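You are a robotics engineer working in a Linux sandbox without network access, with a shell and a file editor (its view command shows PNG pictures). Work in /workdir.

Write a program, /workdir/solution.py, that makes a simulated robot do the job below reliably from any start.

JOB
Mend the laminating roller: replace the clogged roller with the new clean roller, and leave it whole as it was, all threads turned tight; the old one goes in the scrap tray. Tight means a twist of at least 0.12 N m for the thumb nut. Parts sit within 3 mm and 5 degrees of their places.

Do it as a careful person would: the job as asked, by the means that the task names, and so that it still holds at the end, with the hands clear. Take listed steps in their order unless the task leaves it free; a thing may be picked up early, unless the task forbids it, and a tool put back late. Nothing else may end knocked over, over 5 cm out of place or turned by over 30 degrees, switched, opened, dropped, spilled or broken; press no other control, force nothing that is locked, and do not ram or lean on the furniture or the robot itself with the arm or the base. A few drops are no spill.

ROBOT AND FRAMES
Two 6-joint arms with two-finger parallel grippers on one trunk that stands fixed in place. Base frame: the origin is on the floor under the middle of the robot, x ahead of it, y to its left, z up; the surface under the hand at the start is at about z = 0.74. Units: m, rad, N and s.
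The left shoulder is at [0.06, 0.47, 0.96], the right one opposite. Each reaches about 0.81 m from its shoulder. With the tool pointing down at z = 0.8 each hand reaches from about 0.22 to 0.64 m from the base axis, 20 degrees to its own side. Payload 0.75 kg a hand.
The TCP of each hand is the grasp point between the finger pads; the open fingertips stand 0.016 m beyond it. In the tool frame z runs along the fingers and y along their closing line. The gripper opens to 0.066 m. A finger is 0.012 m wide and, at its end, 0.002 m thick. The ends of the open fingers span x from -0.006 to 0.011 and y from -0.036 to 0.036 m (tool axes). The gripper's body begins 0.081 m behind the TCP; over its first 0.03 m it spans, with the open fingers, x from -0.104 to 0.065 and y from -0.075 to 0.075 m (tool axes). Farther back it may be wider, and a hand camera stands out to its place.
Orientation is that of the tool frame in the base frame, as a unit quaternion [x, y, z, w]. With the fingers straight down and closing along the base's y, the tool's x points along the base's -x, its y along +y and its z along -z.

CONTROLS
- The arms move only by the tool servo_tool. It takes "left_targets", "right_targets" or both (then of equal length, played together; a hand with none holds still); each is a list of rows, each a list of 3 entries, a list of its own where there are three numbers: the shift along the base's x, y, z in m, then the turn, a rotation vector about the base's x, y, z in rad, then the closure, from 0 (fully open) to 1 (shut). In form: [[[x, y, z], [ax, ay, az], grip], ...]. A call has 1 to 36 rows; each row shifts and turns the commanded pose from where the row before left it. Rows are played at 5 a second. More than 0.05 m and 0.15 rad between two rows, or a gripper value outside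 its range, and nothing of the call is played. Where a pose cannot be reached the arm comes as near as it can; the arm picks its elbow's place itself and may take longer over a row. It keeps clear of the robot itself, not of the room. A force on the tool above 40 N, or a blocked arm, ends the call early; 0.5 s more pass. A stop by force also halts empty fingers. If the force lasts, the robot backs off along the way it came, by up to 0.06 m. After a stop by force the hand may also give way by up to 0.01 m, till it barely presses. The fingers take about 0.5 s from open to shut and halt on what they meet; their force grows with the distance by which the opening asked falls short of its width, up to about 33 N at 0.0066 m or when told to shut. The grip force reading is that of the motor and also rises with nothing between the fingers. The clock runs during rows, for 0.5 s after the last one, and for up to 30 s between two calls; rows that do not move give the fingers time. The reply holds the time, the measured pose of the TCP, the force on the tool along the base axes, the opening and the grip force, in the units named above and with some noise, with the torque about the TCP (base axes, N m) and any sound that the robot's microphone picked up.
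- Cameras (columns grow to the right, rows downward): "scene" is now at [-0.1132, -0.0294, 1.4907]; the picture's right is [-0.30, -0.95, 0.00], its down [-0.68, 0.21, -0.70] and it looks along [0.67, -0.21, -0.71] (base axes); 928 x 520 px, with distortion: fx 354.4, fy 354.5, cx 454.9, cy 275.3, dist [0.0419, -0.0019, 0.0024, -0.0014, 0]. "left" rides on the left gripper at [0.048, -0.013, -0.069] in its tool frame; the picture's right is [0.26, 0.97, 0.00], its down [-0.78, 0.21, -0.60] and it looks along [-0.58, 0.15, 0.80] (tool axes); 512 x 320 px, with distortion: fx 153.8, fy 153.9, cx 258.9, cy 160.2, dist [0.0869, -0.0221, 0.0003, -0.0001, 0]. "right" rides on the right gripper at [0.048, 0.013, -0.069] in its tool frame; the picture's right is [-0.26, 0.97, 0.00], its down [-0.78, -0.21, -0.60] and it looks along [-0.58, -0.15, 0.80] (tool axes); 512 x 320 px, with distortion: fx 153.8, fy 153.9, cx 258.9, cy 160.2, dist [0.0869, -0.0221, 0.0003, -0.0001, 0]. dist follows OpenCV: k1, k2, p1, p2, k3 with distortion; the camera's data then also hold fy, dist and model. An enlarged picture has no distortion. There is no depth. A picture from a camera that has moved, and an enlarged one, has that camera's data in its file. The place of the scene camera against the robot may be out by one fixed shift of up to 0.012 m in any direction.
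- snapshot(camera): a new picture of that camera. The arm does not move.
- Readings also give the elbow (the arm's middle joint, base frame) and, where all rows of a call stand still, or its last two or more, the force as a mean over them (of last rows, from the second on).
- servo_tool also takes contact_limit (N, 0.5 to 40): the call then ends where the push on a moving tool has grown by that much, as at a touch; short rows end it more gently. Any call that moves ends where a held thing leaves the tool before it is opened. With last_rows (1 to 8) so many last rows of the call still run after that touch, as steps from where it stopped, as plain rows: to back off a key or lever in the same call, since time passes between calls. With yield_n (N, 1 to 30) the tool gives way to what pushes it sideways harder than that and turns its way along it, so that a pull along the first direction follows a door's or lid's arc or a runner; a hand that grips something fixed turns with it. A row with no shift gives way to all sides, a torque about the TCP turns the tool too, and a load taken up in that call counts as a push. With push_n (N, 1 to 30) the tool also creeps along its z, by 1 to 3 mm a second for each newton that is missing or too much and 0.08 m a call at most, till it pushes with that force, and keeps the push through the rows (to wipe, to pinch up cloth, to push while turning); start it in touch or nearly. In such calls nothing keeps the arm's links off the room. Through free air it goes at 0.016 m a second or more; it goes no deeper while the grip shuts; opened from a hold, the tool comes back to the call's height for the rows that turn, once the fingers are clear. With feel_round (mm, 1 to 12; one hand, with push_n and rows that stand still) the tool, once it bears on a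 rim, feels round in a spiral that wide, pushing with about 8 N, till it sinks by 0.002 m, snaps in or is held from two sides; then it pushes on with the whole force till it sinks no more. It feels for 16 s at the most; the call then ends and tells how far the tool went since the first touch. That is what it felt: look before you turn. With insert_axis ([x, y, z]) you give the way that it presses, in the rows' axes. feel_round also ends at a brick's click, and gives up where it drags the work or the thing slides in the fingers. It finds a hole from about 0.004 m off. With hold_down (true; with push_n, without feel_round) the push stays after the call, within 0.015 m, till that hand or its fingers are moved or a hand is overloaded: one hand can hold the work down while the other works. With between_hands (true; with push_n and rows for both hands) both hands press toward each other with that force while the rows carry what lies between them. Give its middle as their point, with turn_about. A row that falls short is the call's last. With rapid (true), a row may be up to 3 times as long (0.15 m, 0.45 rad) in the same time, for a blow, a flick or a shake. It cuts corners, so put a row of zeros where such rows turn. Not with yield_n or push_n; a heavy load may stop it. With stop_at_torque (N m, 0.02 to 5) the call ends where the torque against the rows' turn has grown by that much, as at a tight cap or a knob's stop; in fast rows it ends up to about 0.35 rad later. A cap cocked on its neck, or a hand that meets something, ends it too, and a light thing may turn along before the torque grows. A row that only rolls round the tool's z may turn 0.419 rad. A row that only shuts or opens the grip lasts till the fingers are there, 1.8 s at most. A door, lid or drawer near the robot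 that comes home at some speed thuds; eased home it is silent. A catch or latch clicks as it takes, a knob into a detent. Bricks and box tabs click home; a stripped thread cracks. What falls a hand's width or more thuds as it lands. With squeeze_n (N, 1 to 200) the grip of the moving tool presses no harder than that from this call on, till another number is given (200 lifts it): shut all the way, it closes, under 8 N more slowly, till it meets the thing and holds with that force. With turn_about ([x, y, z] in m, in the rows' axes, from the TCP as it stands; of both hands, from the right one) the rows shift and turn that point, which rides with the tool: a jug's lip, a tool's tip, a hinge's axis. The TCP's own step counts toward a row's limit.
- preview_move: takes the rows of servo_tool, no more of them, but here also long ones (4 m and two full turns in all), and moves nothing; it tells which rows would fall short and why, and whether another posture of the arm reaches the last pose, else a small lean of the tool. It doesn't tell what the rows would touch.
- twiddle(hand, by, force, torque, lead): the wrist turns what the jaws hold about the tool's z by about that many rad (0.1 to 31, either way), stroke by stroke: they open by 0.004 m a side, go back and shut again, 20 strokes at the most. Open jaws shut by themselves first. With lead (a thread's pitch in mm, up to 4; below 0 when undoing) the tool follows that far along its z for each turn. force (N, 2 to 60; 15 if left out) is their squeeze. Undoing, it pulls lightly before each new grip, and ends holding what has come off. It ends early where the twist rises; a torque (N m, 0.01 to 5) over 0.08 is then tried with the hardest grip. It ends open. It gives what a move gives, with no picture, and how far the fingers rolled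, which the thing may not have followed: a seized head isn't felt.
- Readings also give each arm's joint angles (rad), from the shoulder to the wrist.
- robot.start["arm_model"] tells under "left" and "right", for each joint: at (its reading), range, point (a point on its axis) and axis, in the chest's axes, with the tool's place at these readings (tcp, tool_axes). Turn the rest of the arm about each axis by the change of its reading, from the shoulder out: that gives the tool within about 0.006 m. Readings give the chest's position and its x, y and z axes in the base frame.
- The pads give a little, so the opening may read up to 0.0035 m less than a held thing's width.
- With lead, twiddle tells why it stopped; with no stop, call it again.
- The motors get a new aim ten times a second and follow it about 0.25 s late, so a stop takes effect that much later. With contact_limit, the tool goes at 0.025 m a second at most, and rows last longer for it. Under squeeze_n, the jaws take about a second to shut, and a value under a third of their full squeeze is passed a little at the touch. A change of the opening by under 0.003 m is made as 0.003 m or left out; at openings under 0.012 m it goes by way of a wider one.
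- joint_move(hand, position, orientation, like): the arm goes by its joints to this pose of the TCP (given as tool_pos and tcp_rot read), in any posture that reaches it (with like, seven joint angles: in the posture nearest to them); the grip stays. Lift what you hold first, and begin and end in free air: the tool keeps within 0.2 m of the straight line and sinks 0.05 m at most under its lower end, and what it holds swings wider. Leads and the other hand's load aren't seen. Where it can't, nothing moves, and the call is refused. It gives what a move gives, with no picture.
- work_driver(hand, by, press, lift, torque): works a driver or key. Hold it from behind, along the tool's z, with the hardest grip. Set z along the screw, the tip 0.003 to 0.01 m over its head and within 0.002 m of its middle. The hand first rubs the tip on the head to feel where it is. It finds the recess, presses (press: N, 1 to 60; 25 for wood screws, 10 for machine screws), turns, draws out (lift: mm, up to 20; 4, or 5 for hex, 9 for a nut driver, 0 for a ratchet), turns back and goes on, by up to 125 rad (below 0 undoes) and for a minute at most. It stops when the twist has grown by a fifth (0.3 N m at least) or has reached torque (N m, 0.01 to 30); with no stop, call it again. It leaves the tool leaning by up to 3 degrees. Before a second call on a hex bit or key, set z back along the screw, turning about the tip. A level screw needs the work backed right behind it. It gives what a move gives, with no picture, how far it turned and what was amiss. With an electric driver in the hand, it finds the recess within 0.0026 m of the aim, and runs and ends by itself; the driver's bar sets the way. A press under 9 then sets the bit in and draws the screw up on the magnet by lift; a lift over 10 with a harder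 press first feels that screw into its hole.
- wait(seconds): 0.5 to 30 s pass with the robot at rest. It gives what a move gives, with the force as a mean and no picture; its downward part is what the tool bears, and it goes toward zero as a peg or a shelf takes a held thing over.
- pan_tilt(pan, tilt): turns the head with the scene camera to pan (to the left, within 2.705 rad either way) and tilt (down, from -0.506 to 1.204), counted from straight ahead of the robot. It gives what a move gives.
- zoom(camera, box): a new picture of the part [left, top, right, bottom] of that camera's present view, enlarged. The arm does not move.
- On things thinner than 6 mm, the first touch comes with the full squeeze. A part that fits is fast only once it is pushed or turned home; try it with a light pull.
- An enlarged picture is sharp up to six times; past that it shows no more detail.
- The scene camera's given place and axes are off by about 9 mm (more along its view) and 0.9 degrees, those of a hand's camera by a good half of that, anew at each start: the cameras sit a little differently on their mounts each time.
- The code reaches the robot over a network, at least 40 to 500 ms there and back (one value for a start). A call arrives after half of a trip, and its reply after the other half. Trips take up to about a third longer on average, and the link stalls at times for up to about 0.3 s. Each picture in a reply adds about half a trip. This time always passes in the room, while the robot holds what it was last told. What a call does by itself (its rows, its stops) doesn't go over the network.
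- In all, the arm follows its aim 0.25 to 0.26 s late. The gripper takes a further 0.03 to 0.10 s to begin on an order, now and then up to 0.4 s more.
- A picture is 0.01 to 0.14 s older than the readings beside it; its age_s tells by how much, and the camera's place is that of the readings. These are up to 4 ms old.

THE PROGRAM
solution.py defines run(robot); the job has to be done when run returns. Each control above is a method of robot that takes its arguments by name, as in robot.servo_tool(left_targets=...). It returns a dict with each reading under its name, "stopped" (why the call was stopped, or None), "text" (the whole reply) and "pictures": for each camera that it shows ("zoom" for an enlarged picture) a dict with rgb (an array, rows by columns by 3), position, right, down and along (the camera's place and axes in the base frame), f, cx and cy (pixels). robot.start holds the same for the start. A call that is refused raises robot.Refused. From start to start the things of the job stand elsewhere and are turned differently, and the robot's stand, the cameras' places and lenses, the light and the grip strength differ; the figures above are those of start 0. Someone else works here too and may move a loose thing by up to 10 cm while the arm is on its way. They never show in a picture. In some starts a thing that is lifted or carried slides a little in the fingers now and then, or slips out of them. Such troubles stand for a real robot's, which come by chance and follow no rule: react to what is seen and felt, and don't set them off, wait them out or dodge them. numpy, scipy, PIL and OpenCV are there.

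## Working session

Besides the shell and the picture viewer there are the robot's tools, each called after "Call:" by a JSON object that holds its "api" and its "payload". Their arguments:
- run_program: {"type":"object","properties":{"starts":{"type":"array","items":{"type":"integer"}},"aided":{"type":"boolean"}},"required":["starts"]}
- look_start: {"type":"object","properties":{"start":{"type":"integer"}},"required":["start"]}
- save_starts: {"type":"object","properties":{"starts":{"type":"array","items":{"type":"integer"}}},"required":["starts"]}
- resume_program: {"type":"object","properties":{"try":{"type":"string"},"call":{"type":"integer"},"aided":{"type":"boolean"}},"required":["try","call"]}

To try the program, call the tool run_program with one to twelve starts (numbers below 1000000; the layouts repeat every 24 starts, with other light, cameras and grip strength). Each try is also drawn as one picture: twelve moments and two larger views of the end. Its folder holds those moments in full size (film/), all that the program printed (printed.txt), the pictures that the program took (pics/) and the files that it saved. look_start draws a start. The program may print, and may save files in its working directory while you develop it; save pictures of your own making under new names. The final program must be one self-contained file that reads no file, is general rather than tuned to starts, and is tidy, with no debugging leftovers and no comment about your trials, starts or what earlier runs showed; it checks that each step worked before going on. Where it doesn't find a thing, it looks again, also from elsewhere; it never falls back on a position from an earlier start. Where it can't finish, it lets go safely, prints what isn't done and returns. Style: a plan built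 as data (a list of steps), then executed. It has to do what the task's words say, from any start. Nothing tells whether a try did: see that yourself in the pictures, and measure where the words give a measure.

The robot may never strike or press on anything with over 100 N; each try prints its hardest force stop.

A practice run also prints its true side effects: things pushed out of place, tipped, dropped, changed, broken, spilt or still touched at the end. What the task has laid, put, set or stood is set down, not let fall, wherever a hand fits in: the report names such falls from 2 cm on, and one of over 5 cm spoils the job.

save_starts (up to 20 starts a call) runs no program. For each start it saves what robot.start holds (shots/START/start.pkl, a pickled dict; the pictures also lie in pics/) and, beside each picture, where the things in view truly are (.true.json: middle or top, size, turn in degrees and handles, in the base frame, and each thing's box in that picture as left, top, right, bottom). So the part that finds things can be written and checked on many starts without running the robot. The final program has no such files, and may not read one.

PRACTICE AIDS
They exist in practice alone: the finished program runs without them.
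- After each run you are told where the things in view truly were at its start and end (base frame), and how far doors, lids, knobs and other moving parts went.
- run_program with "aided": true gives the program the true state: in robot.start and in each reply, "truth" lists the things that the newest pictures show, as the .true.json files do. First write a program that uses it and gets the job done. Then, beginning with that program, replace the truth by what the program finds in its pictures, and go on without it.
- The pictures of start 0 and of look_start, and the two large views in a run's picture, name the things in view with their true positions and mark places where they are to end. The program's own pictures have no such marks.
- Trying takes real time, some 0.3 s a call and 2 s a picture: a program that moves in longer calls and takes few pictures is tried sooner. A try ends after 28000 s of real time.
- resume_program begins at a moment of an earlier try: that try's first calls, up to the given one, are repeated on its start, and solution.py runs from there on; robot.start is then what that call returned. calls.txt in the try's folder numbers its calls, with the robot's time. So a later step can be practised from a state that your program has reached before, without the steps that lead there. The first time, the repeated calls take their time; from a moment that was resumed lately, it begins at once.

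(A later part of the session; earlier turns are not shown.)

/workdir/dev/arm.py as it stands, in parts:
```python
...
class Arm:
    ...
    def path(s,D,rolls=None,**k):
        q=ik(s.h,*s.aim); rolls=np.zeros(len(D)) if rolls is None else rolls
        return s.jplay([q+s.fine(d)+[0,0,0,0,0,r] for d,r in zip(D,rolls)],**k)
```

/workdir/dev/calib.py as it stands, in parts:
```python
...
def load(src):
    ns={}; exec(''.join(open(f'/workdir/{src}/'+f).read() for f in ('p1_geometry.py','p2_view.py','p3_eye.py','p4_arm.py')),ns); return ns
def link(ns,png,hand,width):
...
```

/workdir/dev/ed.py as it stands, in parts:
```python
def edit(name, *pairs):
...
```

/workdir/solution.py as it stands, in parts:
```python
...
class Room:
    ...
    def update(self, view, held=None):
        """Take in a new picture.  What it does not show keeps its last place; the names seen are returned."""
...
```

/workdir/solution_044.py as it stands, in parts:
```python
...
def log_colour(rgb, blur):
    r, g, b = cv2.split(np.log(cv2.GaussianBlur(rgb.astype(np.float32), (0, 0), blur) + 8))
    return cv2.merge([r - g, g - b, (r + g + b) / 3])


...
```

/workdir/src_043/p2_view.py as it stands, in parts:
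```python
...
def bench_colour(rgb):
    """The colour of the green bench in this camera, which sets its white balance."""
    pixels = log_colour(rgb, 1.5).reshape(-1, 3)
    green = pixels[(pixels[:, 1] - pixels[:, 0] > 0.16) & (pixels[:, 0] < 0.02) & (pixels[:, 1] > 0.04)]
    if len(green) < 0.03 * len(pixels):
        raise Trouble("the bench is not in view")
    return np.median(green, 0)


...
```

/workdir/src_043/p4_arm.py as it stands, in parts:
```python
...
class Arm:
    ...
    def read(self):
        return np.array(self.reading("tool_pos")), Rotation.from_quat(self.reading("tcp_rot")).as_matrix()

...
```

Call:
{"api": "run_program", "payload": {"starts": [180,181,182,183,184,185,186,187,188,189,190,191]}}

```text
start 180: the program ran to its end; ended at 140 s after 151 calls; force stops 0; side effects: none; picture: runs/045_start180/film.png
truly, at the start (base frame, m): clean roller middle [0.506, 0.054, 0.777], turned 70.0 degrees; thumb nut middle [0.425, 0.07, 0.853], turned -90.0 degrees; clogged roller middle [0.425, 0.07, 0.807], turned -90.0 degrees; scrap top [0.35, 0.19, 0.744], turned -90.0 degrees; scrap tray middle [0.35, 0.19, 0.756], turned -90.0 degrees; roller stand middle [0.515, 0.19, 0.755], turned -90.0 degrees; rag middle [0.569, 0.699, 0.963], its own corners [[0.404, 0.868, 0.964], [0.401, 0.545, 0.963], [0.724, 0.536, 0.964], [0.727, 0.86, 0.963]], 100% lying open; silicone cup middle [0.305, -0.39, 0.77], turned -90.0 degrees
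truly, at the end (base frame, m): clean roller middle [0.506, 0.054, 0.777], turned 70.0 degrees; thumb nut middle [0.425, 0.07, 0.853], turned -90.0 degrees; clogged roller middle [0.425, 0.07, 0.807], turned -90.0 degrees; scrap top [0.35, 0.19, 0.744], turned -90.0 degrees; vacuum gauge middle [0.303, -0.535, 0.776], turned -90.0 degrees; silicone cup middle [0.305, -0.39, 0.77], turned -90.0 degrees; rag middle [0.569, 0.699, 0.963], its own corners [[0.404, 0.868, 0.964], [0.401, 0.545, 0.963], [0.724, 0.536, 0.964], [0.727, 0.86, 0.963]], 100% lying open; vacuum pot middle [0.46, -0.56, 0.782], turned -90.0 degrees; top tool chest drawer middle [0.469, 0.75, 0.872], slid to 0.0 (shut 0.0, open 0.375); fittings board middle [0.303, -0.62, 0.749], turned -90.0 degrees; gasket middle [0.465, -0.355, 0.749], turned -90.0 degrees
truly, parts that move: top tool chest drawer slides from 0 (shut) to 375 (open) mm: 0 at the start, 0 to 0 on the way, 0 at the end
Trouble: the laminating roller and the scrap tray are not both in view.
Trouble: the laminating roller and the scrap tray are not both in view.
Trouble: the laminating roller and the scrap tray are not both in view.
Trouble: the laminating roller and the scrap tray are not both in view.
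Trouble: the laminating roller and the scrap tray are not both in view.
Trouble: the laminating roller and the scrap tray are not both in view.
Trouble: the laminating roller and the scrap tray are not both in view.
Trouble: the laminating roller and the scrap tray are not both in view.
Trouble: the laminating roller and the scrap tray are not both in view.
Trouble: the laminating roller and the scrap tray are not both in view.
Trouble: the laminating roller and the scrap tray are not both in view.
Trouble: the laminating roller and the scrap tray are not both in view.
Trouble: the laminating roller and the scrap tray are not both in view.
Trouble: the laminating roller and the scrap tray are not both in view.
Trouble: the laminating roller and the scrap tray are not both in view.
Not done: look over the bench; measure the nut on the axle; unscrew the thumb nut and lay it aside; pull the clogged roller off the axle; set the clogged roller down in the scrap tray; slide the clean roller on the axle; screw the thumb nut on and tighten it; clear the hands and check the work.

start 181: the program ran to its end; ended at 781 s after 480 calls; force stops 0; side effects: none; picture: runs/045_start181/film.png
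truly, at the start (base frame, m): clean roller middle [0.541, 0.012, 0.777], turned 169.0 degrees; thumb nut middle [0.425, -0.03, 0.853], turned -90.0 degrees; clogged roller middle [0.425, -0.03, 0.807], turned -90.0 degrees; scrap top [0.35, 0.09, 0.744], turned -90.0 degrees; scrap tray middle [0.35, 0.09, 0.756], turned -90.0 degrees; roller stand middle [0.515, 0.09, 0.755], turned -90.0 degrees; roller leaflet middle [0.714, -0.068, 0.873], turned -92.0 degrees
truly, at the end (base frame, m): clean roller middle [0.425, -0.03, 0.807], turned 162.0 degrees; thumb nut middle [0.425, -0.03, 0.853], turned 64.0 degrees; clogged roller middle [0.356, 0.083, 0.781], turned -48.0 degrees; scrap top [0.351, 0.089, 0.744], turned -90.0 degrees; rag middle [0.569, 0.599, 0.963], its own corners [[0.403, 0.768, 0.964], [0.401, 0.445, 0.963], [0.724, 0.436, 0.964], [0.726, 0.76, 0.963]], 100% lying open; top tool chest drawer middle [0.469, 0.65, 0.872], slid to 0.0 (shut 0.0, open 0.375); silicone cup middle [0.305, -0.49, 0.77], turned -90.0 degrees; vacuum gauge middle [0.303, -0.635, 0.776], turned -90.0 degrees; gasket middle [0.465, -0.455, 0.749], turned -90.0 degrees; second tool chest drawer middle [0.469, 0.65, 0.779], slid to 0.0 (shut 0.0, open 0.375); vacuum pot middle [0.46, -0.66, 0.782], turned -90.0 degrees; fittings board middle [0.303, -0.72, 0.749], turned -90.0 degrees
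truly, parts that move: top tool chest drawer slides from 0 (shut) to 375 (open) mm: 0 at the start, 0 to 0 on the way, 0 at the end; second tool chest drawer slides from 0 (shut) to 375 (open) mm: 0 at the start, 0 to 0 on the way, 0 at the end
Trouble: the thumb nut is not where it was.
Trouble: the thumb nut slipped out of the fingers.
Done: the clean roller is on, its nut tightened with 0.22 N m; the old one is in the tray.

start 182: the program ran to its end; ended at 660 s after 425 calls; force stops 0; side effects: none; picture: runs/045_start182/film.png
truly, at the start (base frame, m): clean roller middle [0.516, 0.091, 0.777], turned 88.0 degrees; thumb nut middle [0.425, 0.07, 0.853], turned -90.0 degrees; clogged roller middle [0.425, 0.07, 0.807], turned -90.0 degrees; scrap top [0.35, 0.19, 0.744], turned -90.0 degrees; scrap tray middle [0.35, 0.19, 0.756], turned -90.0 degrees; roller stand middle [0.515, 0.19, 0.755], turned -90.0 degrees
truly, at the end (base frame, m): clean roller middle [0.425, 0.07, 0.807], turned 120.0 degrees; thumb nut middle [0.425, 0.07, 0.853], turned -127.0 degrees; clogged roller middle [0.36, 0.185, 0.781], turned -11.0 degrees; scrap top [0.351, 0.189, 0.744], turned -90.0 degrees; vacuum gauge middle [0.303, -0.535, 0.776], turned -90.0 degrees; silicone cup middle [0.305, -0.39, 0.77], turned -90.0 degrees; rag middle [0.569, 0.699, 0.963], its own corners [[0.404, 0.868, 0.964], [0.401, 0.545, 0.963], [0.724, 0.536, 0.964], [0.727, 0.86, 0.963]], 100% lying open; vacuum pot middle [0.46, -0.56, 0.782], turned -90.0 degrees; top tool chest drawer middle [0.469, 0.75, 0.872], slid to 0.0 (shut 0.0, open 0.375); fittings board middle [0.303, -0.62, 0.749], turned -90.0 degrees; gasket middle [0.465, -0.355, 0.749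], turned -90.0 degrees
truly, parts that move: top tool chest drawer slides from 0 (shut) to 375 (open) mm: 0 at the start, 0 to 0 on the way, 0 at the end
Trouble: the thumb nut is not where it was.
Done: the clean roller is on, its nut tightened with 0.27 N m; the old one is in the tray.

start 183: the program ran to its end; ended at 601 s after 412 calls; force stops 0; side effects: none; picture: runs/045_start183/film.png
truly, at the start (base frame, m): clean roller middle [0.309, -0.167, 0.777], turned 165.0 degrees; thumb nut middle [0.475, -0.08, 0.853], turned -90.0 degrees; clogged roller middle [0.475, -0.08, 0.807], turned -90.0 degrees; scrap top [0.443, 0.044, 0.744], turned -95.0 degrees; scrap tray middle [0.443, 0.044, 0.756], turned -95.0 degrees; roller stand middle [0.565, 0.04, 0.755], turned -90.0 degrees; silicone cup middle [0.355, -0.54, 0.77], turned -90.0 degrees
truly, at the end (base frame, m): clean roller middle [0.475, -0.08, 0.807], turned 106.0 degrees; thumb nut middle [0.475, -0.08, 0.853], turned 153.0 degrees; clogged roller middle [0.443, 0.044, 0.781], turned -135.0 degrees; scrap top [0.443, 0.044, 0.744], turned -95.0 degrees; top tool chest drawer middle [0.519, 0.6, 0.872], slid to 0.0 (shut 0.0, open 0.375); rag middle [0.619, 0.549, 0.963], its own corners [[0.454, 0.718, 0.964], [0.451, 0.395, 0.963], [0.774, 0.386, 0.964], [0.777, 0.71, 0.963]], 100% lying open; silicone cup middle [0.355, -0.54, 0.77], turned -90.0 degrees; vacuum gauge middle [0.353, -0.685, 0.776], turned -90.0 degrees; second tool chest drawer middle [0.519, 0.6, 0.779], slid to 0.0 (shut 0.0, open 0.375); gasket middle [0.515, -0.505, 0.749], turned -90.0 degrees
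truly, parts that move: top tool chest drawer slides from 0 (shut) to 375 (open) mm: 0 at the start, 0 to 0 on the way, 0 at the end; second tool chest drawer slides from 0 (shut) to 375 (open) mm: 0 at the start, 0 to 0 on the way, 0 at the end
Done: the clean roller is on, its nut tightened with 0.22 N m; the old one is in the tray.

start 184: the program ran to its end; ended at 763 s after 469 calls; force stops 0; side effects: none; picture: runs/045_start184/film.png
truly, at the start (base frame, m): clean roller middle [0.297, -0.064, 0.777], turned -69.0 degrees; thumb nut middle [0.425, -0.08, 0.853], turned -90.0 degrees; clogged roller middle [0.425, -0.08, 0.807], turned -90.0 degrees; scrap top [0.35, 0.04, 0.744], turned -90.0 degrees; scrap tray middle [0.35, 0.04, 0.756], turned -90.0 degrees; roller stand middle [0.515, 0.04, 0.755], turned -90.0 degrees
truly, at the end (base frame, m): clean roller middle [0.425, -0.08, 0.807], turned -45.0 degrees; thumb nut middle [0.425, -0.08, 0.853], turned 123.0 degrees; clogged roller middle [0.353, 0.041, 0.781], turned -40.0 degrees; scrap top [0.35, 0.04, 0.744], turned -90.0 degrees; rag middle [0.569, 0.549, 0.963], its own corners [[0.403, 0.718, 0.964], [0.401, 0.395, 0.963], [0.724, 0.386, 0.964], [0.726, 0.71, 0.963]], 100% lying open; top tool chest drawer middle [0.469, 0.6, 0.872], slid to 0.0 (shut 0.0, open 0.375); silicone cup middle [0.305, -0.54, 0.77], turned -90.0 degrees; second tool chest drawer middle [0.469, 0.6, 0.779], slid to 0.0 (shut 0.0, open 0.375); gasket middle [0.465, -0.505, 0.749], turned -90.0 degrees; vacuum gauge middle [0.303, -0.685, 0.776], turned -90.0 degrees; vacuum pot middle [0.46, -0.71, 0.782], turned -90.0 degrees
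truly, parts that move: top tool chest drawer slides from 0 (shut) to 375 (open) mm: 0 at the start, 0 to 0 on the way, 0 at the end; second tool chest drawer slides from 0 (shut) to 375 (open) mm: 0 at the start, 0 to 0 on the way, 0 at the end
Trouble: the thumb nut is not where it was.
Done: the clean roller is on, its nut tightened with 0.28 N m; the old one is in the tray.

start 185: the program ran to its end; ended at 619 s after 470 calls; force stops 0; side effects: none; picture: runs/045_start185/film.png
truly, at the start (base frame, m): clean roller middle [0.305, -0.056, 0.777], turned -62.0 degrees; thumb nut middle [0.425, 0.02, 0.853], turned -90.0 degrees; clogged roller middle [0.425, 0.02, 0.807], turned -90.0 degrees; scrap top [0.35, 0.14, 0.744], turned -90.0 degrees; scrap tray middle [0.35, 0.14, 0.756], turned -90.0 degrees; roller stand middle [0.515, 0.14, 0.755], turned -90.0 degrees; silicone cup middle [0.305, -0.44, 0.77], turned -90.0 degrees; roller leaflet middle [0.701, 0.025, 0.873], turned -92.0 degrees
truly, at the end (base frame, m): clean roller middle [0.425, 0.02, 0.807], turned -74.0 degrees; thumb nut middle [0.425, 0.02, 0.853], turned -70.0 degrees; clogged roller middle [0.36, 0.144, 0.781], turned -34.0 degrees; scrap top [0.35, 0.14, 0.744], turned -90.0 degrees; rag middle [0.569, 0.649, 0.963], its own corners [[0.404, 0.818, 0.964], [0.401, 0.495, 0.963], [0.724, 0.486, 0.964], [0.727, 0.81, 0.963]], 100% lying open; vacuum gauge middle [0.303, -0.585, 0.776], turned -90.0 degrees; silicone cup middle [0.305, -0.44, 0.77], turned -90.0 degrees; top tool chest drawer middle [0.469, 0.7, 0.872], slid to 0.0 (shut 0.0, open 0.375); gasket middle [0.465, -0.405, 0.749], turned -90.0 degrees; vacuum pot middle [0.46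, -0.61, 0.782], turned -90.0 degrees; fittings board middle [0.303, -0.67, 0.749], turned -90.0 degrees; second tool chest drawer middle [0.469, 0.7, 0.779], slid to 0.0 (shut 0.0, open 0.375)
truly, parts that move: top tool chest drawer slides from 0 (shut) to 375 (open) mm: 0 at the start, 0 to 0 on the way, 0 at the end; second tool chest drawer slides from 0 (shut) to 375 (open) mm: 0 at the start, 0 to 0 on the way, 0 at the end
Done: the clean roller is on, its nut tightened with 0.22 N m; the old one is in the tray.

start 186: the program ran to its end; ended at 715 s after 469 calls; force stops 0; side effects: none; picture: runs/045_start186/film.png
truly, at the start (base frame, m): clean roller middle [0.629, 0.111, 0.777], turned 140.0 degrees; thumb nut middle [0.475, -0.08, 0.853], turned -90.0 degrees; clogged roller middle [0.475, -0.08, 0.807], turned -90.0 degrees; scrap top [0.4, 0.04, 0.744], turned -90.0 degrees; scrap tray middle [0.4, 0.04, 0.756], turned -90.0 degrees; roller stand middle [0.565, 0.04, 0.755], turned -90.0 degrees
truly, at the end (base frame, m): clean roller middle [0.475, -0.08, 0.807], turned 58.0 degrees; thumb nut middle [0.475, -0.08, 0.853], turned 144.0 degrees; clogged roller middle [0.401, 0.05, 0.781], turned 0.0 degrees; scrap top [0.4, 0.04, 0.744], turned -90.0 degrees; top tool chest drawer middle [0.519, 0.6, 0.872], slid to 0.0 (shut 0.0, open 0.375); rag middle [0.619, 0.549, 0.963], its own corners [[0.454, 0.718, 0.964], [0.451, 0.395, 0.963], [0.774, 0.386, 0.964], [0.777, 0.71, 0.963]], 100% lying open; silicone cup middle [0.355, -0.54, 0.77], turned -90.0 degrees; vacuum gauge middle [0.353, -0.685, 0.776], turned -90.0 degrees; second tool chest drawer middle [0.519, 0.6, 0.779], slid to 0.0 (shut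 0.0, open 0.375); gasket middle [0.515, -0.505, 0.749], turned -90.0 degrees
truly, parts that move: top tool chest drawer slides from 0 (shut) to 375 (open) mm: 0 at the start, 0 to 0 on the way, 0 at the end; second tool chest drawer slides from 0 (shut) to 375 (open) mm: 0 at the start, 0 to 0 on the way, 0 at the end
Done: the clean roller is on, its nut tightened with 0.21 N m; the old one is in the tray.

start 187: the program ran to its end; ended at 610 s after 439 calls; force stops 0; side effects: none; picture: runs/045_start187/film.png
truly, at the start (base frame, m): clean roller middle [0.495, -0.071, 0.777], turned -8.0 degrees; thumb nut middle [0.475, -0.13, 0.853], turned -90.0 degrees; clogged roller middle [0.475, -0.13, 0.807], turned -90.0 degrees; scrap top [0.4, -0.01, 0.744], turned -90.0 degrees; scrap tray middle [0.4, -0.01, 0.756], turned -90.0 degrees; roller stand middle [0.565, -0.01, 0.755], turned -90.0 degrees
truly, at the end (base frame, m): clean roller middle [0.475, -0.13, 0.807], turned 107.0 degrees; thumb nut middle [0.475, -0.13, 0.853], turned 146.0 degrees; clogged roller middle [0.402, 0.002, 0.781], turned -137.0 degrees; scrap top [0.4, -0.01, 0.744], turned -90.0 degrees; top tool chest drawer middle [0.519, 0.55, 0.872], slid to 0.0 (shut 0.0, open 0.375); rag middle [0.619, 0.499, 0.963], its own corners [[0.454, 0.668, 0.964], [0.451, 0.345, 0.963], [0.774, 0.336, 0.964], [0.777, 0.66, 0.963]], 100% lying open; silicone cup middle [0.355, -0.59, 0.77], turned -90.0 degrees; second tool chest drawer middle [0.519, 0.55, 0.779], slid to 0.0 (shut 0.0, open 0.375); gasket middle [0.515, -0.555, 0.749], turned -90.0 degrees; vacuum gauge middle [0.353, -0.735, 0.776], turned -90.0 degrees
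truly, parts that move: top tool chest drawer slides from 0 (shut) to 375 (open) mm: 0 at the start, 0 to 0 on the way, 0 at the end; second tool chest drawer slides from 0 (shut) to 375 (open) mm: 0 at the start, 0 to 0 on the way, 0 at the end
Trouble: the thumb nut is not where it was.
Done: the clean roller is on, its nut tightened with 0.21 N m; the old one is in the tray.

start 188: the program ran to its end; ended at 599 s after 419 calls; force stops 0; side effects: none; picture: runs/045_start188/film.png
truly, at the start (base frame, m): clean roller middle [0.563, 0.257, 0.777], turned -131.0 degrees; thumb nut middle [0.425, 0.07, 0.853], turned -90.0 degrees; clogged roller middle [0.425, 0.07, 0.807], turned -90.0 degrees; scrap top [0.543, 0.054, 0.744], turned -166.0 degrees; scrap tray middle [0.543, 0.054, 0.756], turned -166.0 degrees; silicone cup middle [0.305, -0.39, 0.77], turned -90.0 degrees; gasket middle [0.465, -0.355, 0.749], turned -90.0 degrees; roller stand middle [0.515, 0.19, 0.755], turned -90.0 degrees; roller leaflet middle [0.729, 0.04, 0.873], turned -90.0 degrees
truly, at the end (base frame, m): clean roller middle [0.425, 0.07, 0.807], turned 126.0 degrees; thumb nut middle [0.425, 0.07, 0.853], turned -175.0 degrees; clogged roller middle [0.549, 0.067, 0.781], turned -101.0 degrees; scrap top [0.543, 0.054, 0.744], turned -167.0 degrees; vacuum gauge middle [0.303, -0.535, 0.776], turned -90.0 degrees; silicone cup middle [0.305, -0.39, 0.77], turned -90.0 degrees; rag middle [0.569, 0.699, 0.963], its own corners [[0.403, 0.868, 0.964], [0.401, 0.545, 0.963], [0.724, 0.536, 0.964], [0.726, 0.86, 0.963]], 100% lying open; vacuum pot middle [0.46, -0.56, 0.782], turned -90.0 degrees; top tool chest drawer middle [0.469,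 0.75, 0.872], slid to 0.0 (shut 0.0, open 0.375); fittings board middle [0.303, -0.62, 0.749], turned -90.0 degrees; gasket middle [0.465, -0.355, 0.749], turned -90.0 degrees
truly, parts that move: top tool chest drawer slides from 0 (shut) to 375 (open) mm: 0 at the start, 0 to 0 on the way, 0 at the end
Done: the clean roller is on, its nut tightened with 0.23 N m; the old one is in the tray.

start 189: the program ran to its end; ended at 1642 s after 740 calls; force stops 0; side effects: none; picture: runs/045_start189/film.png
truly, at the start (base frame, m): clean roller middle [0.516, 0.1, 0.777], turned 91.0 degrees; thumb nut middle [0.425, 0.07, 0.853], turned -90.0 degrees; clogged roller middle [0.425, 0.07, 0.807], turned -90.0 degrees; scrap top [0.35, 0.19, 0.744], turned -90.0 degrees; scrap tray middle [0.35, 0.19, 0.756], turned -90.0 degrees; silicone cup middle [0.305, -0.39, 0.77], turned -90.0 degrees
truly, at the end (base frame, m): clean roller middle [0.425, 0.07, 0.807], turned 90.0 degrees; thumb nut middle [0.17, -0.006, 0.055], turned -123.0 degrees; clogged roller middle [0.357, 0.184, 0.781], turned 28.0 degrees; scrap top [0.35, 0.19, 0.744], turned -90.0 degrees; vacuum gauge middle [0.303, -0.535, 0.776], turned -90.0 degrees; silicone cup middle [0.305, -0.39, 0.77], turned -90.0 degrees; rag middle [0.569, 0.699, 0.963], its own corners [[0.403, 0.868, 0.964], [0.401, 0.545, 0.963], [0.724, 0.536, 0.964], [0.726, 0.86, 0.963]], 100% lying open; vacuum pot middle [0.46, -0.56, 0.782], turned -90.0 degrees; top tool chest drawer middle [0.469, 0.75, 0.872], slid to 0.0 (shut 0.0, open 0.375); fittings board middle [0.303, -0.62, 0.749], turned -90.0 degrees; gasket middle [0.465, -0.355, 0.749], turned -90.0 degrees
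truly, parts that move: top tool chest drawer slides from 0 (shut) to 375 (open) mm: 0 at the start, 0 to 0 on the way, 0 at the end
Trouble: the thumb nut is not where it was.
Trouble: the thumb nut slipped out of the fingers.
Trouble: the thumb nut is nowhere to be seen.
Trouble: the thumb nut is nowhere to be seen.
Trouble: the thumb nut is nowhere to be seen.
Trouble: the thumb nut is nowhere to be seen.
Trouble: the thumb nut is nowhere to be seen.
Trouble: the thumb nut is nowhere to be seen.
Trouble: the thumb nut is nowhere to be seen.
Trouble: the thumb nut is nowhere to be seen.
Trouble: the thumb nut is nowhere to be seen.
Trouble: the thumb nut is nowhere to be seen.
Trouble: the thumb nut is nowhere to be seen.
Trouble: the thumb nut is nowhere to be seen.
Trouble: the thumb nut is nowhere to be seen.
Not done: screw the thumb nut on and tighten it; clear the hands and check the work.

start 190: the program ran to its end; ended at 591 s after 434 calls; force stops 0; side effects: none; picture: runs/045_start190/film.png
truly, at the start (base frame, m): clean roller middle [0.56, 0.055, 0.777], turned -114.0 degrees; thumb nut middle [0.525, -0.13, 0.853], turned -90.0 degrees; clogged roller middle [0.525, -0.13, 0.807], turned -90.0 degrees; scrap top [0.45, -0.01, 0.744], turned -90.0 degrees; scrap tray middle [0.45, -0.01, 0.756], turned -90.0 degrees
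truly, at the end (base frame, m): clean roller middle [0.525, -0.13, 0.807], turned 142.0 degrees; thumb nut middle [0.525, -0.13, 0.853], turned -40.0 degrees; clogged roller middle [0.446, -0.006, 0.781], turned -41.0 degrees; scrap top [0.45, -0.01, 0.744], turned -90.0 degrees; top tool chest drawer middle [0.569, 0.55, 0.872], slid to 0.0 (shut 0.0, open 0.375); silicone cup middle [0.405, -0.59, 0.77], turned -90.0 degrees; rag middle [0.669, 0.499, 0.963], its own corners [[0.504, 0.668, 0.964], [0.501, 0.345, 0.963], [0.824, 0.336, 0.964], [0.827, 0.66, 0.963]], 100% lying open; second tool chest drawer middle [0.569, 0.55, 0.779], slid to 0.0 (shut 0.0, open 0.375); vacuum gauge middle [0.403, -0.735, 0.776], turned -90.0 degrees; gasket middle [0.565, -0.555, 0.749], turned -90.0 degrees
truly, parts that move: top tool chest drawer slides from 0 (shut) to 375 (open) mm: 0 at the start, 0 to 0 on the way, 0 at the end; second tool chest drawer slides from 0 (shut) to 375 (open) mm: 0 at the start, 0 to 0 on the way, 0 at the end
Done: the clean roller is on, its nut tightened with 0.21 N m; the old one is in the tray.

start 191: the program ran to its end; ended at 618 s after 456 calls; force stops 0; side effects: none; picture: runs/045_start191/film.png
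truly, at the start (base frame, m): clean roller middle [0.452, 0.106, 0.777], turned -157.0 degrees; thumb nut middle [0.425, -0.03, 0.853], turned -90.0 degrees; clogged roller middle [0.425, -0.03, 0.807], turned -90.0 degrees; scrap top [0.35, 0.09, 0.744], turned -90.0 degrees; scrap tray middle [0.35, 0.09, 0.756], turned -90.0 degrees; roller stand middle [0.515, 0.09, 0.755], turned -90.0 degrees
truly, at the end (base frame, m): clean roller middle [0.425, -0.03, 0.807], turned -177.0 degrees; thumb nut middle [0.425, -0.03, 0.853], turned -54.0 degrees; clogged roller middle [0.357, 0.083, 0.781], turned -48.0 degrees; scrap top [0.35, 0.09, 0.744], turned -90.0 degrees; rag middle [0.569, 0.599, 0.963], its own corners [[0.404, 0.768, 0.964], [0.401, 0.445, 0.963], [0.724, 0.436, 0.964], [0.727, 0.76, 0.963]], 100% lying open; top tool chest drawer middle [0.469, 0.65, 0.872], slid to 0.0 (shut 0.0, open 0.375); silicone cup middle [0.305, -0.49, 0.77], turned -90.0 degrees; vacuum gauge middle [0.303, -0.635, 0.776], turned -90.0 degrees; gasket middle [0.465, -0.455, 0.749], turned -90.0 degrees; second tool chest drawer middle [0.469, 0.65, 0.779], slid to 0.0 (shut 0.0, open 0.375); vacuum pot middle [0.46, -0.66, 0.782], turned -90.0 degrees
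truly, parts that move: top tool chest drawer slides from 0 (shut) to 375 (open) mm: 0 at the start, 0 to 0 on the way, 0 at the end; second tool chest drawer slides from 0 (shut) to 375 (open) mm: 0 at the start, 0 to 0 on the way, 0 at the end
Done: the clean roller is on, its nut tightened with 0.21 N m; the old one is in the tray.
```

```bash
cd /workdir; ls runs/045_start180/pics | head -20; cat runs/045_start180/pics/$(ls runs/045_start180/pics | grep zoom | grep json | head -1); ls dev
```

```text
000_left.json
000_left.png
000_right.json
000_right.png
000_scene.json
000_scene.png
008_scene.json
008_scene.png
010_scene.json
010_scene.png
012_scene.json
012_scene.png
019_scene.json
019_scene.png
021_scene.json
021_scene.png
023_scene.json
023_scene.png
030_scene.json
030_scene.png
arm.py
axl.py
base.py
bind.py
calib.py
chain.py
desc.py
drops.py
e1.py
e10.py
e11.py
e12.py
e13.py
e14.py
e15.py
e2.py
e3.py
e4.py
e5.py
e6.py
e7.py
e8.py
e9.py
ecc.py
ed.py
fitfinger.py
fits.py
gap.py
inhand.py
kin.py
plot.py
pull.py
rake.py
reachmap.py
regress.py
rel.py
rest.py
rest2.py
restcheck.py
restpics.py
roommap.py
seated.py
standing.py
standing2.py
steel.py
steel2.py
story.py
summ.py
tight.py
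vis.py
vis2.pycat: runs/045_start180/pics/: Is a directory
```

View /workdir/runs/045_start180/film.png

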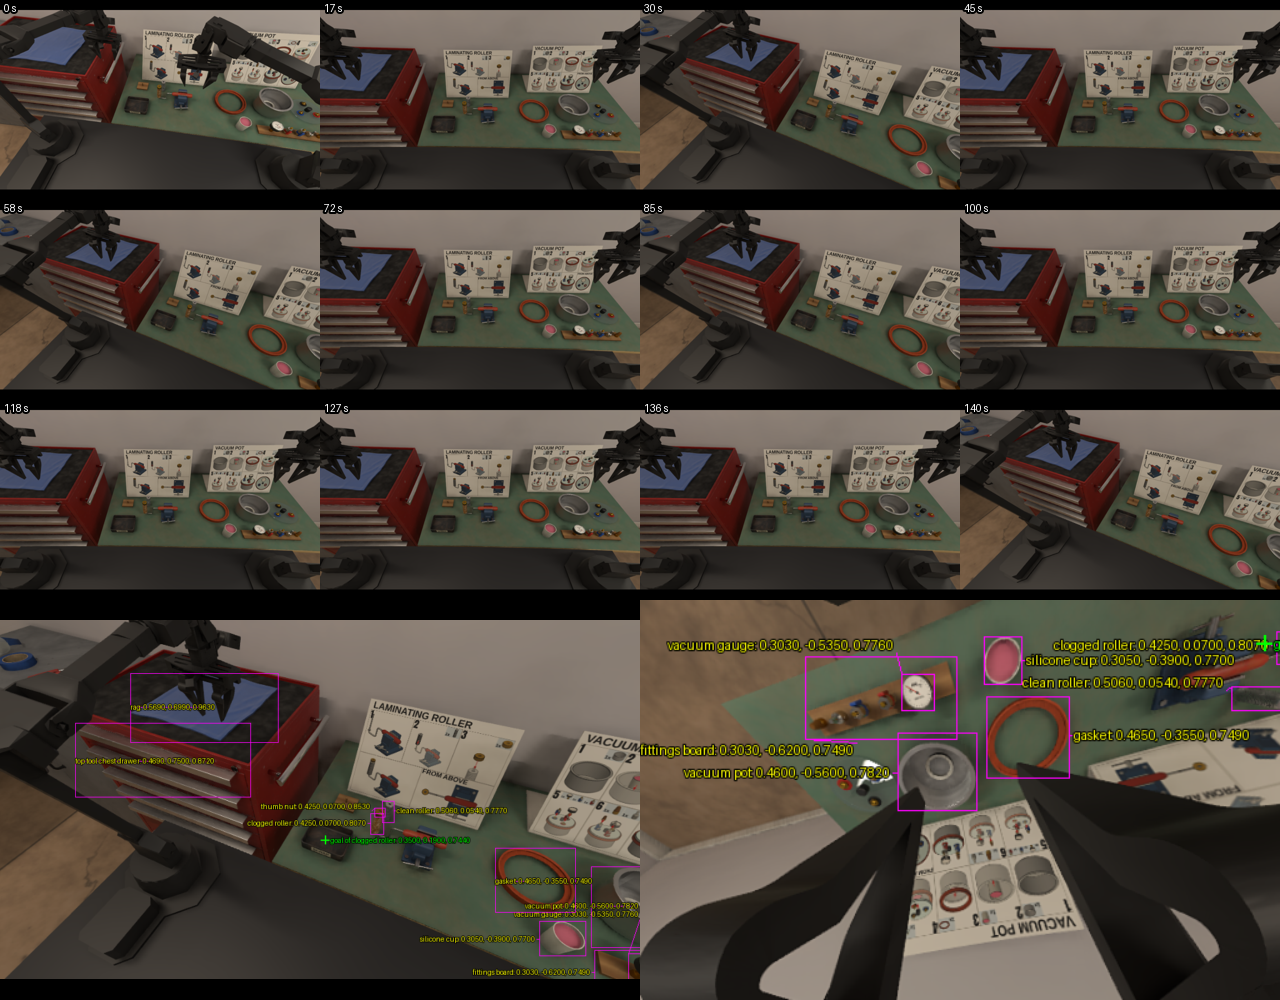

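```bash
cd /workdir; cat > dev/benchcol.py <<'E'
import sys,glob,cv2,numpy as np
sys.path.insert(0,'/workdir')
import solution_044 as S
np.set_printoptions(precision=3,suppress=True)
for f in ['008','010','012']:
    rgb=cv2.imread(f'runs/045_start180/pics/{f}_scene.png')[...,::-1]
    c=S.log_colour(rgb,1.5); p=c.reshape(-1,3)
    g=(p[:,1]-p[:,0]>0.16)&(p[:,0]<0.02)&(p[:,1]>0.04)
    print(f,'share',g.mean(),np.median(p[g],0))
    g=(p[:,1]-p[:,0]>0.16)
    print('   diff only',g.mean(),np.percentile(p[g],[10,50,90],axis=0).tolist())
rgb=cv2.imread(f'runs/045_start180/pics/008_scene.png')[...,::-1]
c=S.log_colour(rgb,1.5)
for x,y in ((400,385),(520,380),(600,390),(700,310),(330,380),(500,60),(450,470)): print(x,y,rgb[y,x],c[y,x])
E
python dev/benchcol.py; ls runs/04[0-5]_*/pics/008_scene.png | wc -l; ls shots | wc -l
```

```text
008 share 0.02674693302387268 [0.007 0.326 4.394]
   diff only 0.15038958885941645 [[0.00861196517944336, 0.31514978408813477, 4.1296769142150875], [0.06257176399230957, 0.331707239151001, 4.385899066925049], [0.12904829978942872, 0.35002598762512205, 4.483909273147583]]
010 share 0.02013221153846154 [0.009 0.327 4.321]
   diff only 0.13810510610079577 [[0.013037919998168945, 0.31684155464172364, 4.059858226776123], [0.06731677055358887, 0.3335549831390381, 4.311851501464844], [0.13280782699584961, 0.3523487329483032, 4.386544942855835]]
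012 share 0.02715724469496021 [0.008 0.329 4.307]
   diff only 0.14518401856763927 [[0.00842709541320801, 0.31967616081237793, 4.014362525939942], [0.0634455680847168, 0.3350614309310913, 4.2864367961883545], [0.12873482704162598, 0.35218837261199953, 4.352380752563477]]
400 385 [92 83 60] [0.084 0.314 4.431]
520 380 [93 82 56] [0.12  0.343 4.407]
600 390 [85 84 58] [0.011 0.319 4.412]
700 310 [64 53 37] [0.145 0.317 4.079]
330 380 [87 82 57] [0.052 0.318 4.417]
500 60 [156 121 101] [0.241 0.162 4.877]
450 470 [55 41 33] [0.248 0.144 3.919]
38
24
```

```bash
cd /workdir; cat > dev/benchcol.py <<'E'
import sys,glob,cv2,re,numpy as np,pickle
sys.path.insert(0,'/workdir')
import solution_044 as S
np.set_printoptions(precision=3,suppress=True,linewidth=200)
items=[]
for d in sorted(glob.glob('runs/0[234]*_start*')):
    s=int(d.split('start')[1])
    for cam in ('scene','left','right'):
        fs=[f for f in sorted(glob.glob(f'{d}/pics/*_{cam}.png')) if '/000_' not in f]
        if fs: items.append((cam,s,fs[0]))
seen=set(); out=[]
for cam,s,f in items:
    if (cam,s) in seen: continue
    seen.add((cam,s)); out.append((cam,s,f))
pickle.dump(out,open('dev/benchpics.pkl','wb'))
for cam in ('scene','left','right'):
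    rows=[]
    for c,s,f in out:
        if c!=cam: continue
        rgb=cv2.imread(f)[...,::-1]; p=S.log_colour(rgb,1.5).reshape(-1,3)
        g=(p[:,1]-p[:,0]>0.16)&(p[:,0]<0.02)&(p[:,1]>0.04); h=(p[:,1]-p[:,0]>0.16)
        lit=p[:,2]>np.log(30)
        rows.append([s,g.mean(),*np.median(p[g],0),h.mean(),*np.median(p[h],0),*np.percentile((p[:,1]-p[:,0])[lit],[20,50,90])])
    rows=np.array(rows); print(cam,len(rows))
    print('   start share rg gb L | share rg gb L | diff pct')
    print(np.percentile(rows,[0,5,25,50,75,95,100],axis=0)[:,1:])
    print(rows[np.argsort(rows[:,1]/rows[:,5])[:5]])
E
python dev/benchcol.py
```

```text
scene 133
   start share rg gb L | share rg gb L | diff pct
[[ 0.027 -0.202  0.092  4.269  0.075 -0.199  0.092  4.264 -0.12  -0.097  0.043]
 [ 0.077 -0.173  0.135  4.345  0.085 -0.169  0.135  4.341 -0.1   -0.074  0.09 ]
 [ 0.098 -0.148  0.16   4.408  0.104 -0.145  0.161  4.406 -0.071 -0.047  0.209]
 [ 0.115 -0.129  0.182  4.476  0.124 -0.125  0.182  4.474 -0.056 -0.033  0.259]
 [ 0.138 -0.111  0.201  4.542  0.145 -0.108  0.202  4.538 -0.035 -0.012  0.287]
 [ 0.163 -0.083  0.233  4.646  0.17  -0.079  0.234  4.643 -0.014  0.008  0.327]
 [ 0.174  0.007  0.326  4.727  0.183  0.063  0.332  4.725 -0.003  0.022  0.348]]
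[[180.      0.027   0.007   0.326   4.394   0.15    0.063   0.332   4.386  -0.101  -0.074   0.254]
 [118.      0.105  -0.106   0.239   4.446   0.125  -0.092   0.243   4.432  -0.025   0.002   0.27 ]
 [166.      0.113  -0.126   0.212   4.506   0.131  -0.115   0.215   4.49   -0.038  -0.002   0.279]
 [128.      0.096  -0.109   0.206   4.52    0.11   -0.1     0.208   4.508  -0.048  -0.023   0.21 ]
 [ 56.      0.088  -0.134   0.2     4.683   0.101  -0.124   0.202   4.673  -0.03   -0.009   0.17 ]]
left 79
   start share rg gb L | share rg gb L | diff pct
[[ 0.163 -0.168  0.098  4.144  0.188 -0.168  0.099  4.14  -0.813 -0.046  0.237]
 [ 0.241 -0.137  0.12   4.399  0.256 -0.135  0.121  4.374 -0.061 -0.018  0.266]
 [ 0.272 -0.116  0.161  4.479  0.292 -0.11   0.162  4.476 -0.041  0.009  0.291]
 [ 0.315 -0.096  0.184  4.555  0.334 -0.094  0.184  4.546 -0.023  0.026  0.308]
 [ 0.351 -0.077  0.202  4.624  0.367 -0.074  0.203  4.618 -0.     0.052  0.325]
 [ 0.383 -0.052  0.232  4.773  0.405 -0.049  0.231  4.763  0.02   0.113  0.348]
 [ 0.405 -0.021  0.292  4.881  0.419  0.005  0.295  4.86   0.047  0.242  0.373]]
[[165.      0.258  -0.021   0.232   4.41    0.409   0.005   0.231   4.424  -0.043   0.178   0.279]
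 [124.      0.262  -0.021   0.245   4.536   0.369  -0.003   0.246   4.54   -0.036   0.021   0.291]
 [173.      0.235  -0.031   0.292   4.615   0.33   -0.01    0.295   4.553   0.006   0.054   0.337]
 [166.      0.163  -0.11    0.221   4.418   0.188  -0.103   0.221   4.379  -0.813  -0.02    0.331]
 [167.      0.311  -0.076   0.244   4.738   0.358  -0.067   0.246   4.725   0.028   0.06    0.348]]
right 88
   start share rg gb L | share rg gb L | diff pct
[[ 0.176 -0.198  0.094  4.321  0.179 -0.197  0.094  4.318 -0.092 -0.041  0.259]
 [ 0.228 -0.165  0.123  4.401  0.242 -0.165  0.123  4.397 -0.08  -0.03   0.268]
 [ 0.252 -0.137  0.157  4.464  0.26  -0.136  0.157  4.461 -0.052 -0.004  0.297]
 [ 0.264 -0.12   0.178  4.566  0.273 -0.119  0.178  4.562 -0.033  0.016  0.315]
 [ 0.281 -0.095  0.199  4.65   0.289 -0.094  0.199  4.645 -0.017  0.033  0.332]
 [ 0.306 -0.073  0.229  4.734  0.316 -0.071  0.23   4.73   0.009  0.053  0.356]
 [ 0.319 -0.029  0.256  4.814  0.328 -0.023  0.257  4.809  0.025  0.09   0.382]]
[[138.      0.217  -0.029   0.222   4.571   0.255  -0.023   0.224   4.565  -0.089  -0.041   0.261]
 [118.      0.22   -0.085   0.239   4.445   0.241  -0.079   0.24    4.433  -0.013   0.038   0.342]
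 [173.      0.288  -0.071   0.256   4.635   0.31   -0.069   0.257   4.63   -0.002   0.046   0.343]
 [136.      0.277  -0.124   0.228   4.747   0.295  -0.121   0.229   4.745   0.025   0.078   0.382]
 [ 89.      0.218  -0.146   0.149   4.699   0.23   -0.142   0.15    4.692  -0.054   0.016   0.313]]
```

```bash
cd /workdir; python - <<'E'
exec(open('dev/ed.py').read())
edit('p2_view.py',
 ("""    green = pixels[(pixels[:, 1] - pixels[:, 0] > 0.16) & (pixels[:, 0] < 0.02) & (pixels[:, 1] > 0.04)]
""","""    green = pixels[pixels[:, 1] - pixels[:, 0] > 0.16]      # a warm or cool light shifts both ratios alike
"""))
E
./build.sh None None; ls shots; ls shots/$(ls shots | head -1) shots/$(ls shots | head -1)/pics
```

```text
0
1
10
11
12
13
14
15
16
17
18
19
2
20
21
22
23
3
4
5
6
7
8
9
shots/0:
pics
start.pkl

shots/0/pics:
000_left.json
000_left.png
000_left.true.json
000_right.json
000_right.png
000_right.true.json
000_scene.json
000_scene.png
000_scene.true.json
```

Call:
{"api": "save_starts", "payload": {"starts": [1000,1001,1002,1003,1004,1005,1006,1007,1008,1009,1010,1011,1012,1013,1014,1015,1016,1017,1018,1019]}}

```text
shots/1000: start.pkl, pics/000_scene.true.json, pics/000_right.true.json, pics/000_left.true.json
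shots/1001: start.pkl, pics/000_scene.true.json, pics/000_right.true.json, pics/000_left.true.json
shots/1002: start.pkl, pics/000_scene.true.json, pics/000_right.true.json, pics/000_left.true.json
shots/1003: start.pkl, pics/000_scene.true.json, pics/000_right.true.json, pics/000_left.true.json
shots/1004: start.pkl, pics/000_scene.true.json, pics/000_right.true.json, pics/000_left.true.json
shots/1005: start.pkl, pics/000_scene.true.json, pics/000_right.true.json, pics/000_left.true.json
shots/1006: start.pkl, pics/000_scene.true.json, pics/000_right.true.json, pics/000_left.true.json
shots/1007: start.pkl, pics/000_scene.true.json, pics/000_right.true.json, pics/000_left.true.json
shots/1008: start.pkl, pics/000_scene.true.json, pics/000_right.true.json, pics/000_left.true.json
shots/1009: start.pkl, pics/000_scene.true.json, pics/000_right.true.json, pics/000_left.true.json
shots/1010: start.pkl, pics/000_scene.true.json, pics/000_right.true.json, pics/000_left.true.json
shots/1011: start.pkl, pics/000_scene.true.json, pics/000_right.true.json, pics/000_left.true.json
shots/1012: start.pkl, pics/000_scene.true.json, pics/000_right.true.json, pics/000_left.true.json
shots/1013: start.pkl, pics/000_scene.true.json, pics/000_right.true.json, pics/000_left.true.json
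shots/1014: start.pkl, pics/000_scene.true.json, pics/000_right.true.json, pics/000_left.true.json
shots/1015: start.pkl, pics/000_scene.true.json, pics/000_right.true.json, pics/000_left.true.json
shots/1016: start.pkl, pics/000_scene.true.json, pics/000_right.true.json, pics/000_left.true.json
shots/1017: start.pkl, pics/000_scene.true.json, pics/000_right.true.json, pics/000_left.true.json
shots/1018: start.pkl, pics/000_scene.true.json, pics/000_right.true.json, pics/000_left.true.json
shots/1019: start.pkl, pics/000_scene.true.json, pics/000_right.true.json, pics/000_left.true.json
```

```bash
cd /workdir; cat > dev/casts.py <<'E'
import sys,glob,cv2,numpy as np
sys.path.insert(0,'/workdir')
import solution as S
np.set_printoptions(precision=2,suppress=True,linewidth=200)
dirs={int(d.split('start')[1]):d for d in sorted(glob.glob('runs/0[234]*_start*')) if glob.glob(d+'/pics/000_scene.png')}
dirs.update({int(d.split('/')[1]):d for d in glob.glob('shots/*')})
for cam in ('scene','left','right'):
    rows=[]
    for s,d in dirs.items():
        rgb=cv2.imread(f'{d}/pics/000_{cam}.png')
        if rgb is None: continue
        rgb=rgb[...,::-1]; p=S.log_colour(rgb,1.5).reshape(-1,3); h=(p[:,1]-p[:,0]>0.16)
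        if h.mean()<0.03: print('few',cam,s,round(h.mean(),3)); continue
        m=np.median(p[h],0); g=rgb.mean(2,dtype=np.float32)
        noise=np.median(np.abs(g-cv2.medianBlur(g,3))[h.reshape(g.shape)]+0)
        noise=np.mean(np.abs(g-cv2.GaussianBlur(g,(0,0),1))[cv2.erode(h.reshape(g.shape).astype(np.uint8),np.ones((7,7)))>0])
        gr=np.hypot(*np.gradient(g)); gb=np.hypot(*np.gradient(cv2.GaussianBlur(g,(0,0),1.5)))
        rows.append([s,(m[0]+m[1])/2,m[1]-m[0],m[2],noise,np.percentile(gr,99.5)/np.percentile(gb,99.5)])
    rows=np.array(rows); print(cam,len(rows))
    for k,n in enumerate(('warm','green','bright','noise','sharp'),1):
        o=np.argsort(rows[:,k]); f=lambda i:'%d:%.2f'%(rows[i,0],rows[i,k])
        print('  %-6s'%n,*map(f,o[:4]),'| med %.2f sd %.3f |'%(np.median(rows[:,k]),rows[:,k].std()),*map(f,o[-4:]))
E
python dev/casts.py
```

```text
scene 176
  warm   1009:-0.06 133:-0.04 68:-0.03 35:-0.03 | med 0.03 sd 0.031 | 168:0.09 1002:0.09 16:0.10 180:0.20
  green  188:0.24 105:0.24 12:0.25 126:0.25 | med 0.30 sd 0.024 | 145:0.35 136:0.36 167:0.36 173:0.36
  bright 155:4.21 9:4.24 95:4.24 1017:4.24 | med 4.44 sd 0.105 | 70:4.68 133:4.68 139:4.69 108:4.73
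  noise  188:0.42 20:0.44 122:0.45 153:0.45 | med 0.96 sd 0.309 | 159:1.52 166:1.52 176:1.53 167:1.55
  sharp  145:1.92 58:2.02 1019:2.04 163:2.05 | med 2.41 sd 0.221 | 1018:2.82 180:2.83 30:2.84 0:2.87
few left 66 0.0
few left 70 0.0
few left 95 0.0
few left 114 0.001
few left 138 0.0
few left 142 0.0
few left 1006 0.0
few left 22 0.0
few left 18 0.001
left 167
  warm   54:-0.05 104:-0.04 121:-0.03 188:-0.03 | med 0.04 sd 0.029 | 118:0.10 165:0.11 124:0.11 173:0.13
  green  126:0.22 153:0.23 81:0.24 68:0.24 | med 0.29 sd 0.023 | 180:0.34 119:0.34 1000:0.34 5:0.35
  bright 191:4.27 165:4.39 189:4.41 93:4.44 | med 4.64 sd 0.114 | 136:4.89 67:4.96 11:4.99 163:5.02
  noise  188:0.39 191:0.40 17:0.40 185:0.41 | med 0.70 sd 0.287 | 3:1.34 13:1.36 1016:1.38 1004:1.42
  sharp  175:1.49 1:1.50 153:1.52 115:1.53 | med 2.01 sd 0.283 | 3:2.65 58:2.69 129:2.71 2:2.72
right 176
  warm   188:-0.06 35:-0.05 98:-0.05 121:-0.05 | med 0.03 sd 0.031 | 27:0.09 173:0.10 138:0.10 180:0.10
  green  84:0.23 13:0.23 104:0.24 12:0.24 | med 0.29 sd 0.024 | 48:0.33 1000:0.35 136:0.35 16:0.35
  bright 144:4.30 164:4.31 124:4.33 24:4.34 | med 4.57 sd 0.109 | 157:4.79 1:4.82 70:4.87 66:4.88
  noise  190:0.36 107:0.39 1016:0.40 165:0.40 | med 0.71 sd 0.294 | 109:1.37 170:1.38 180:1.39 121:1.39
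  sharp  1010:1.52 148:1.55 133:1.55 142:1.56 | med 1.97 sd 0.268 | 128:2.57 122:2.58 109:2.58 48:2.60
```

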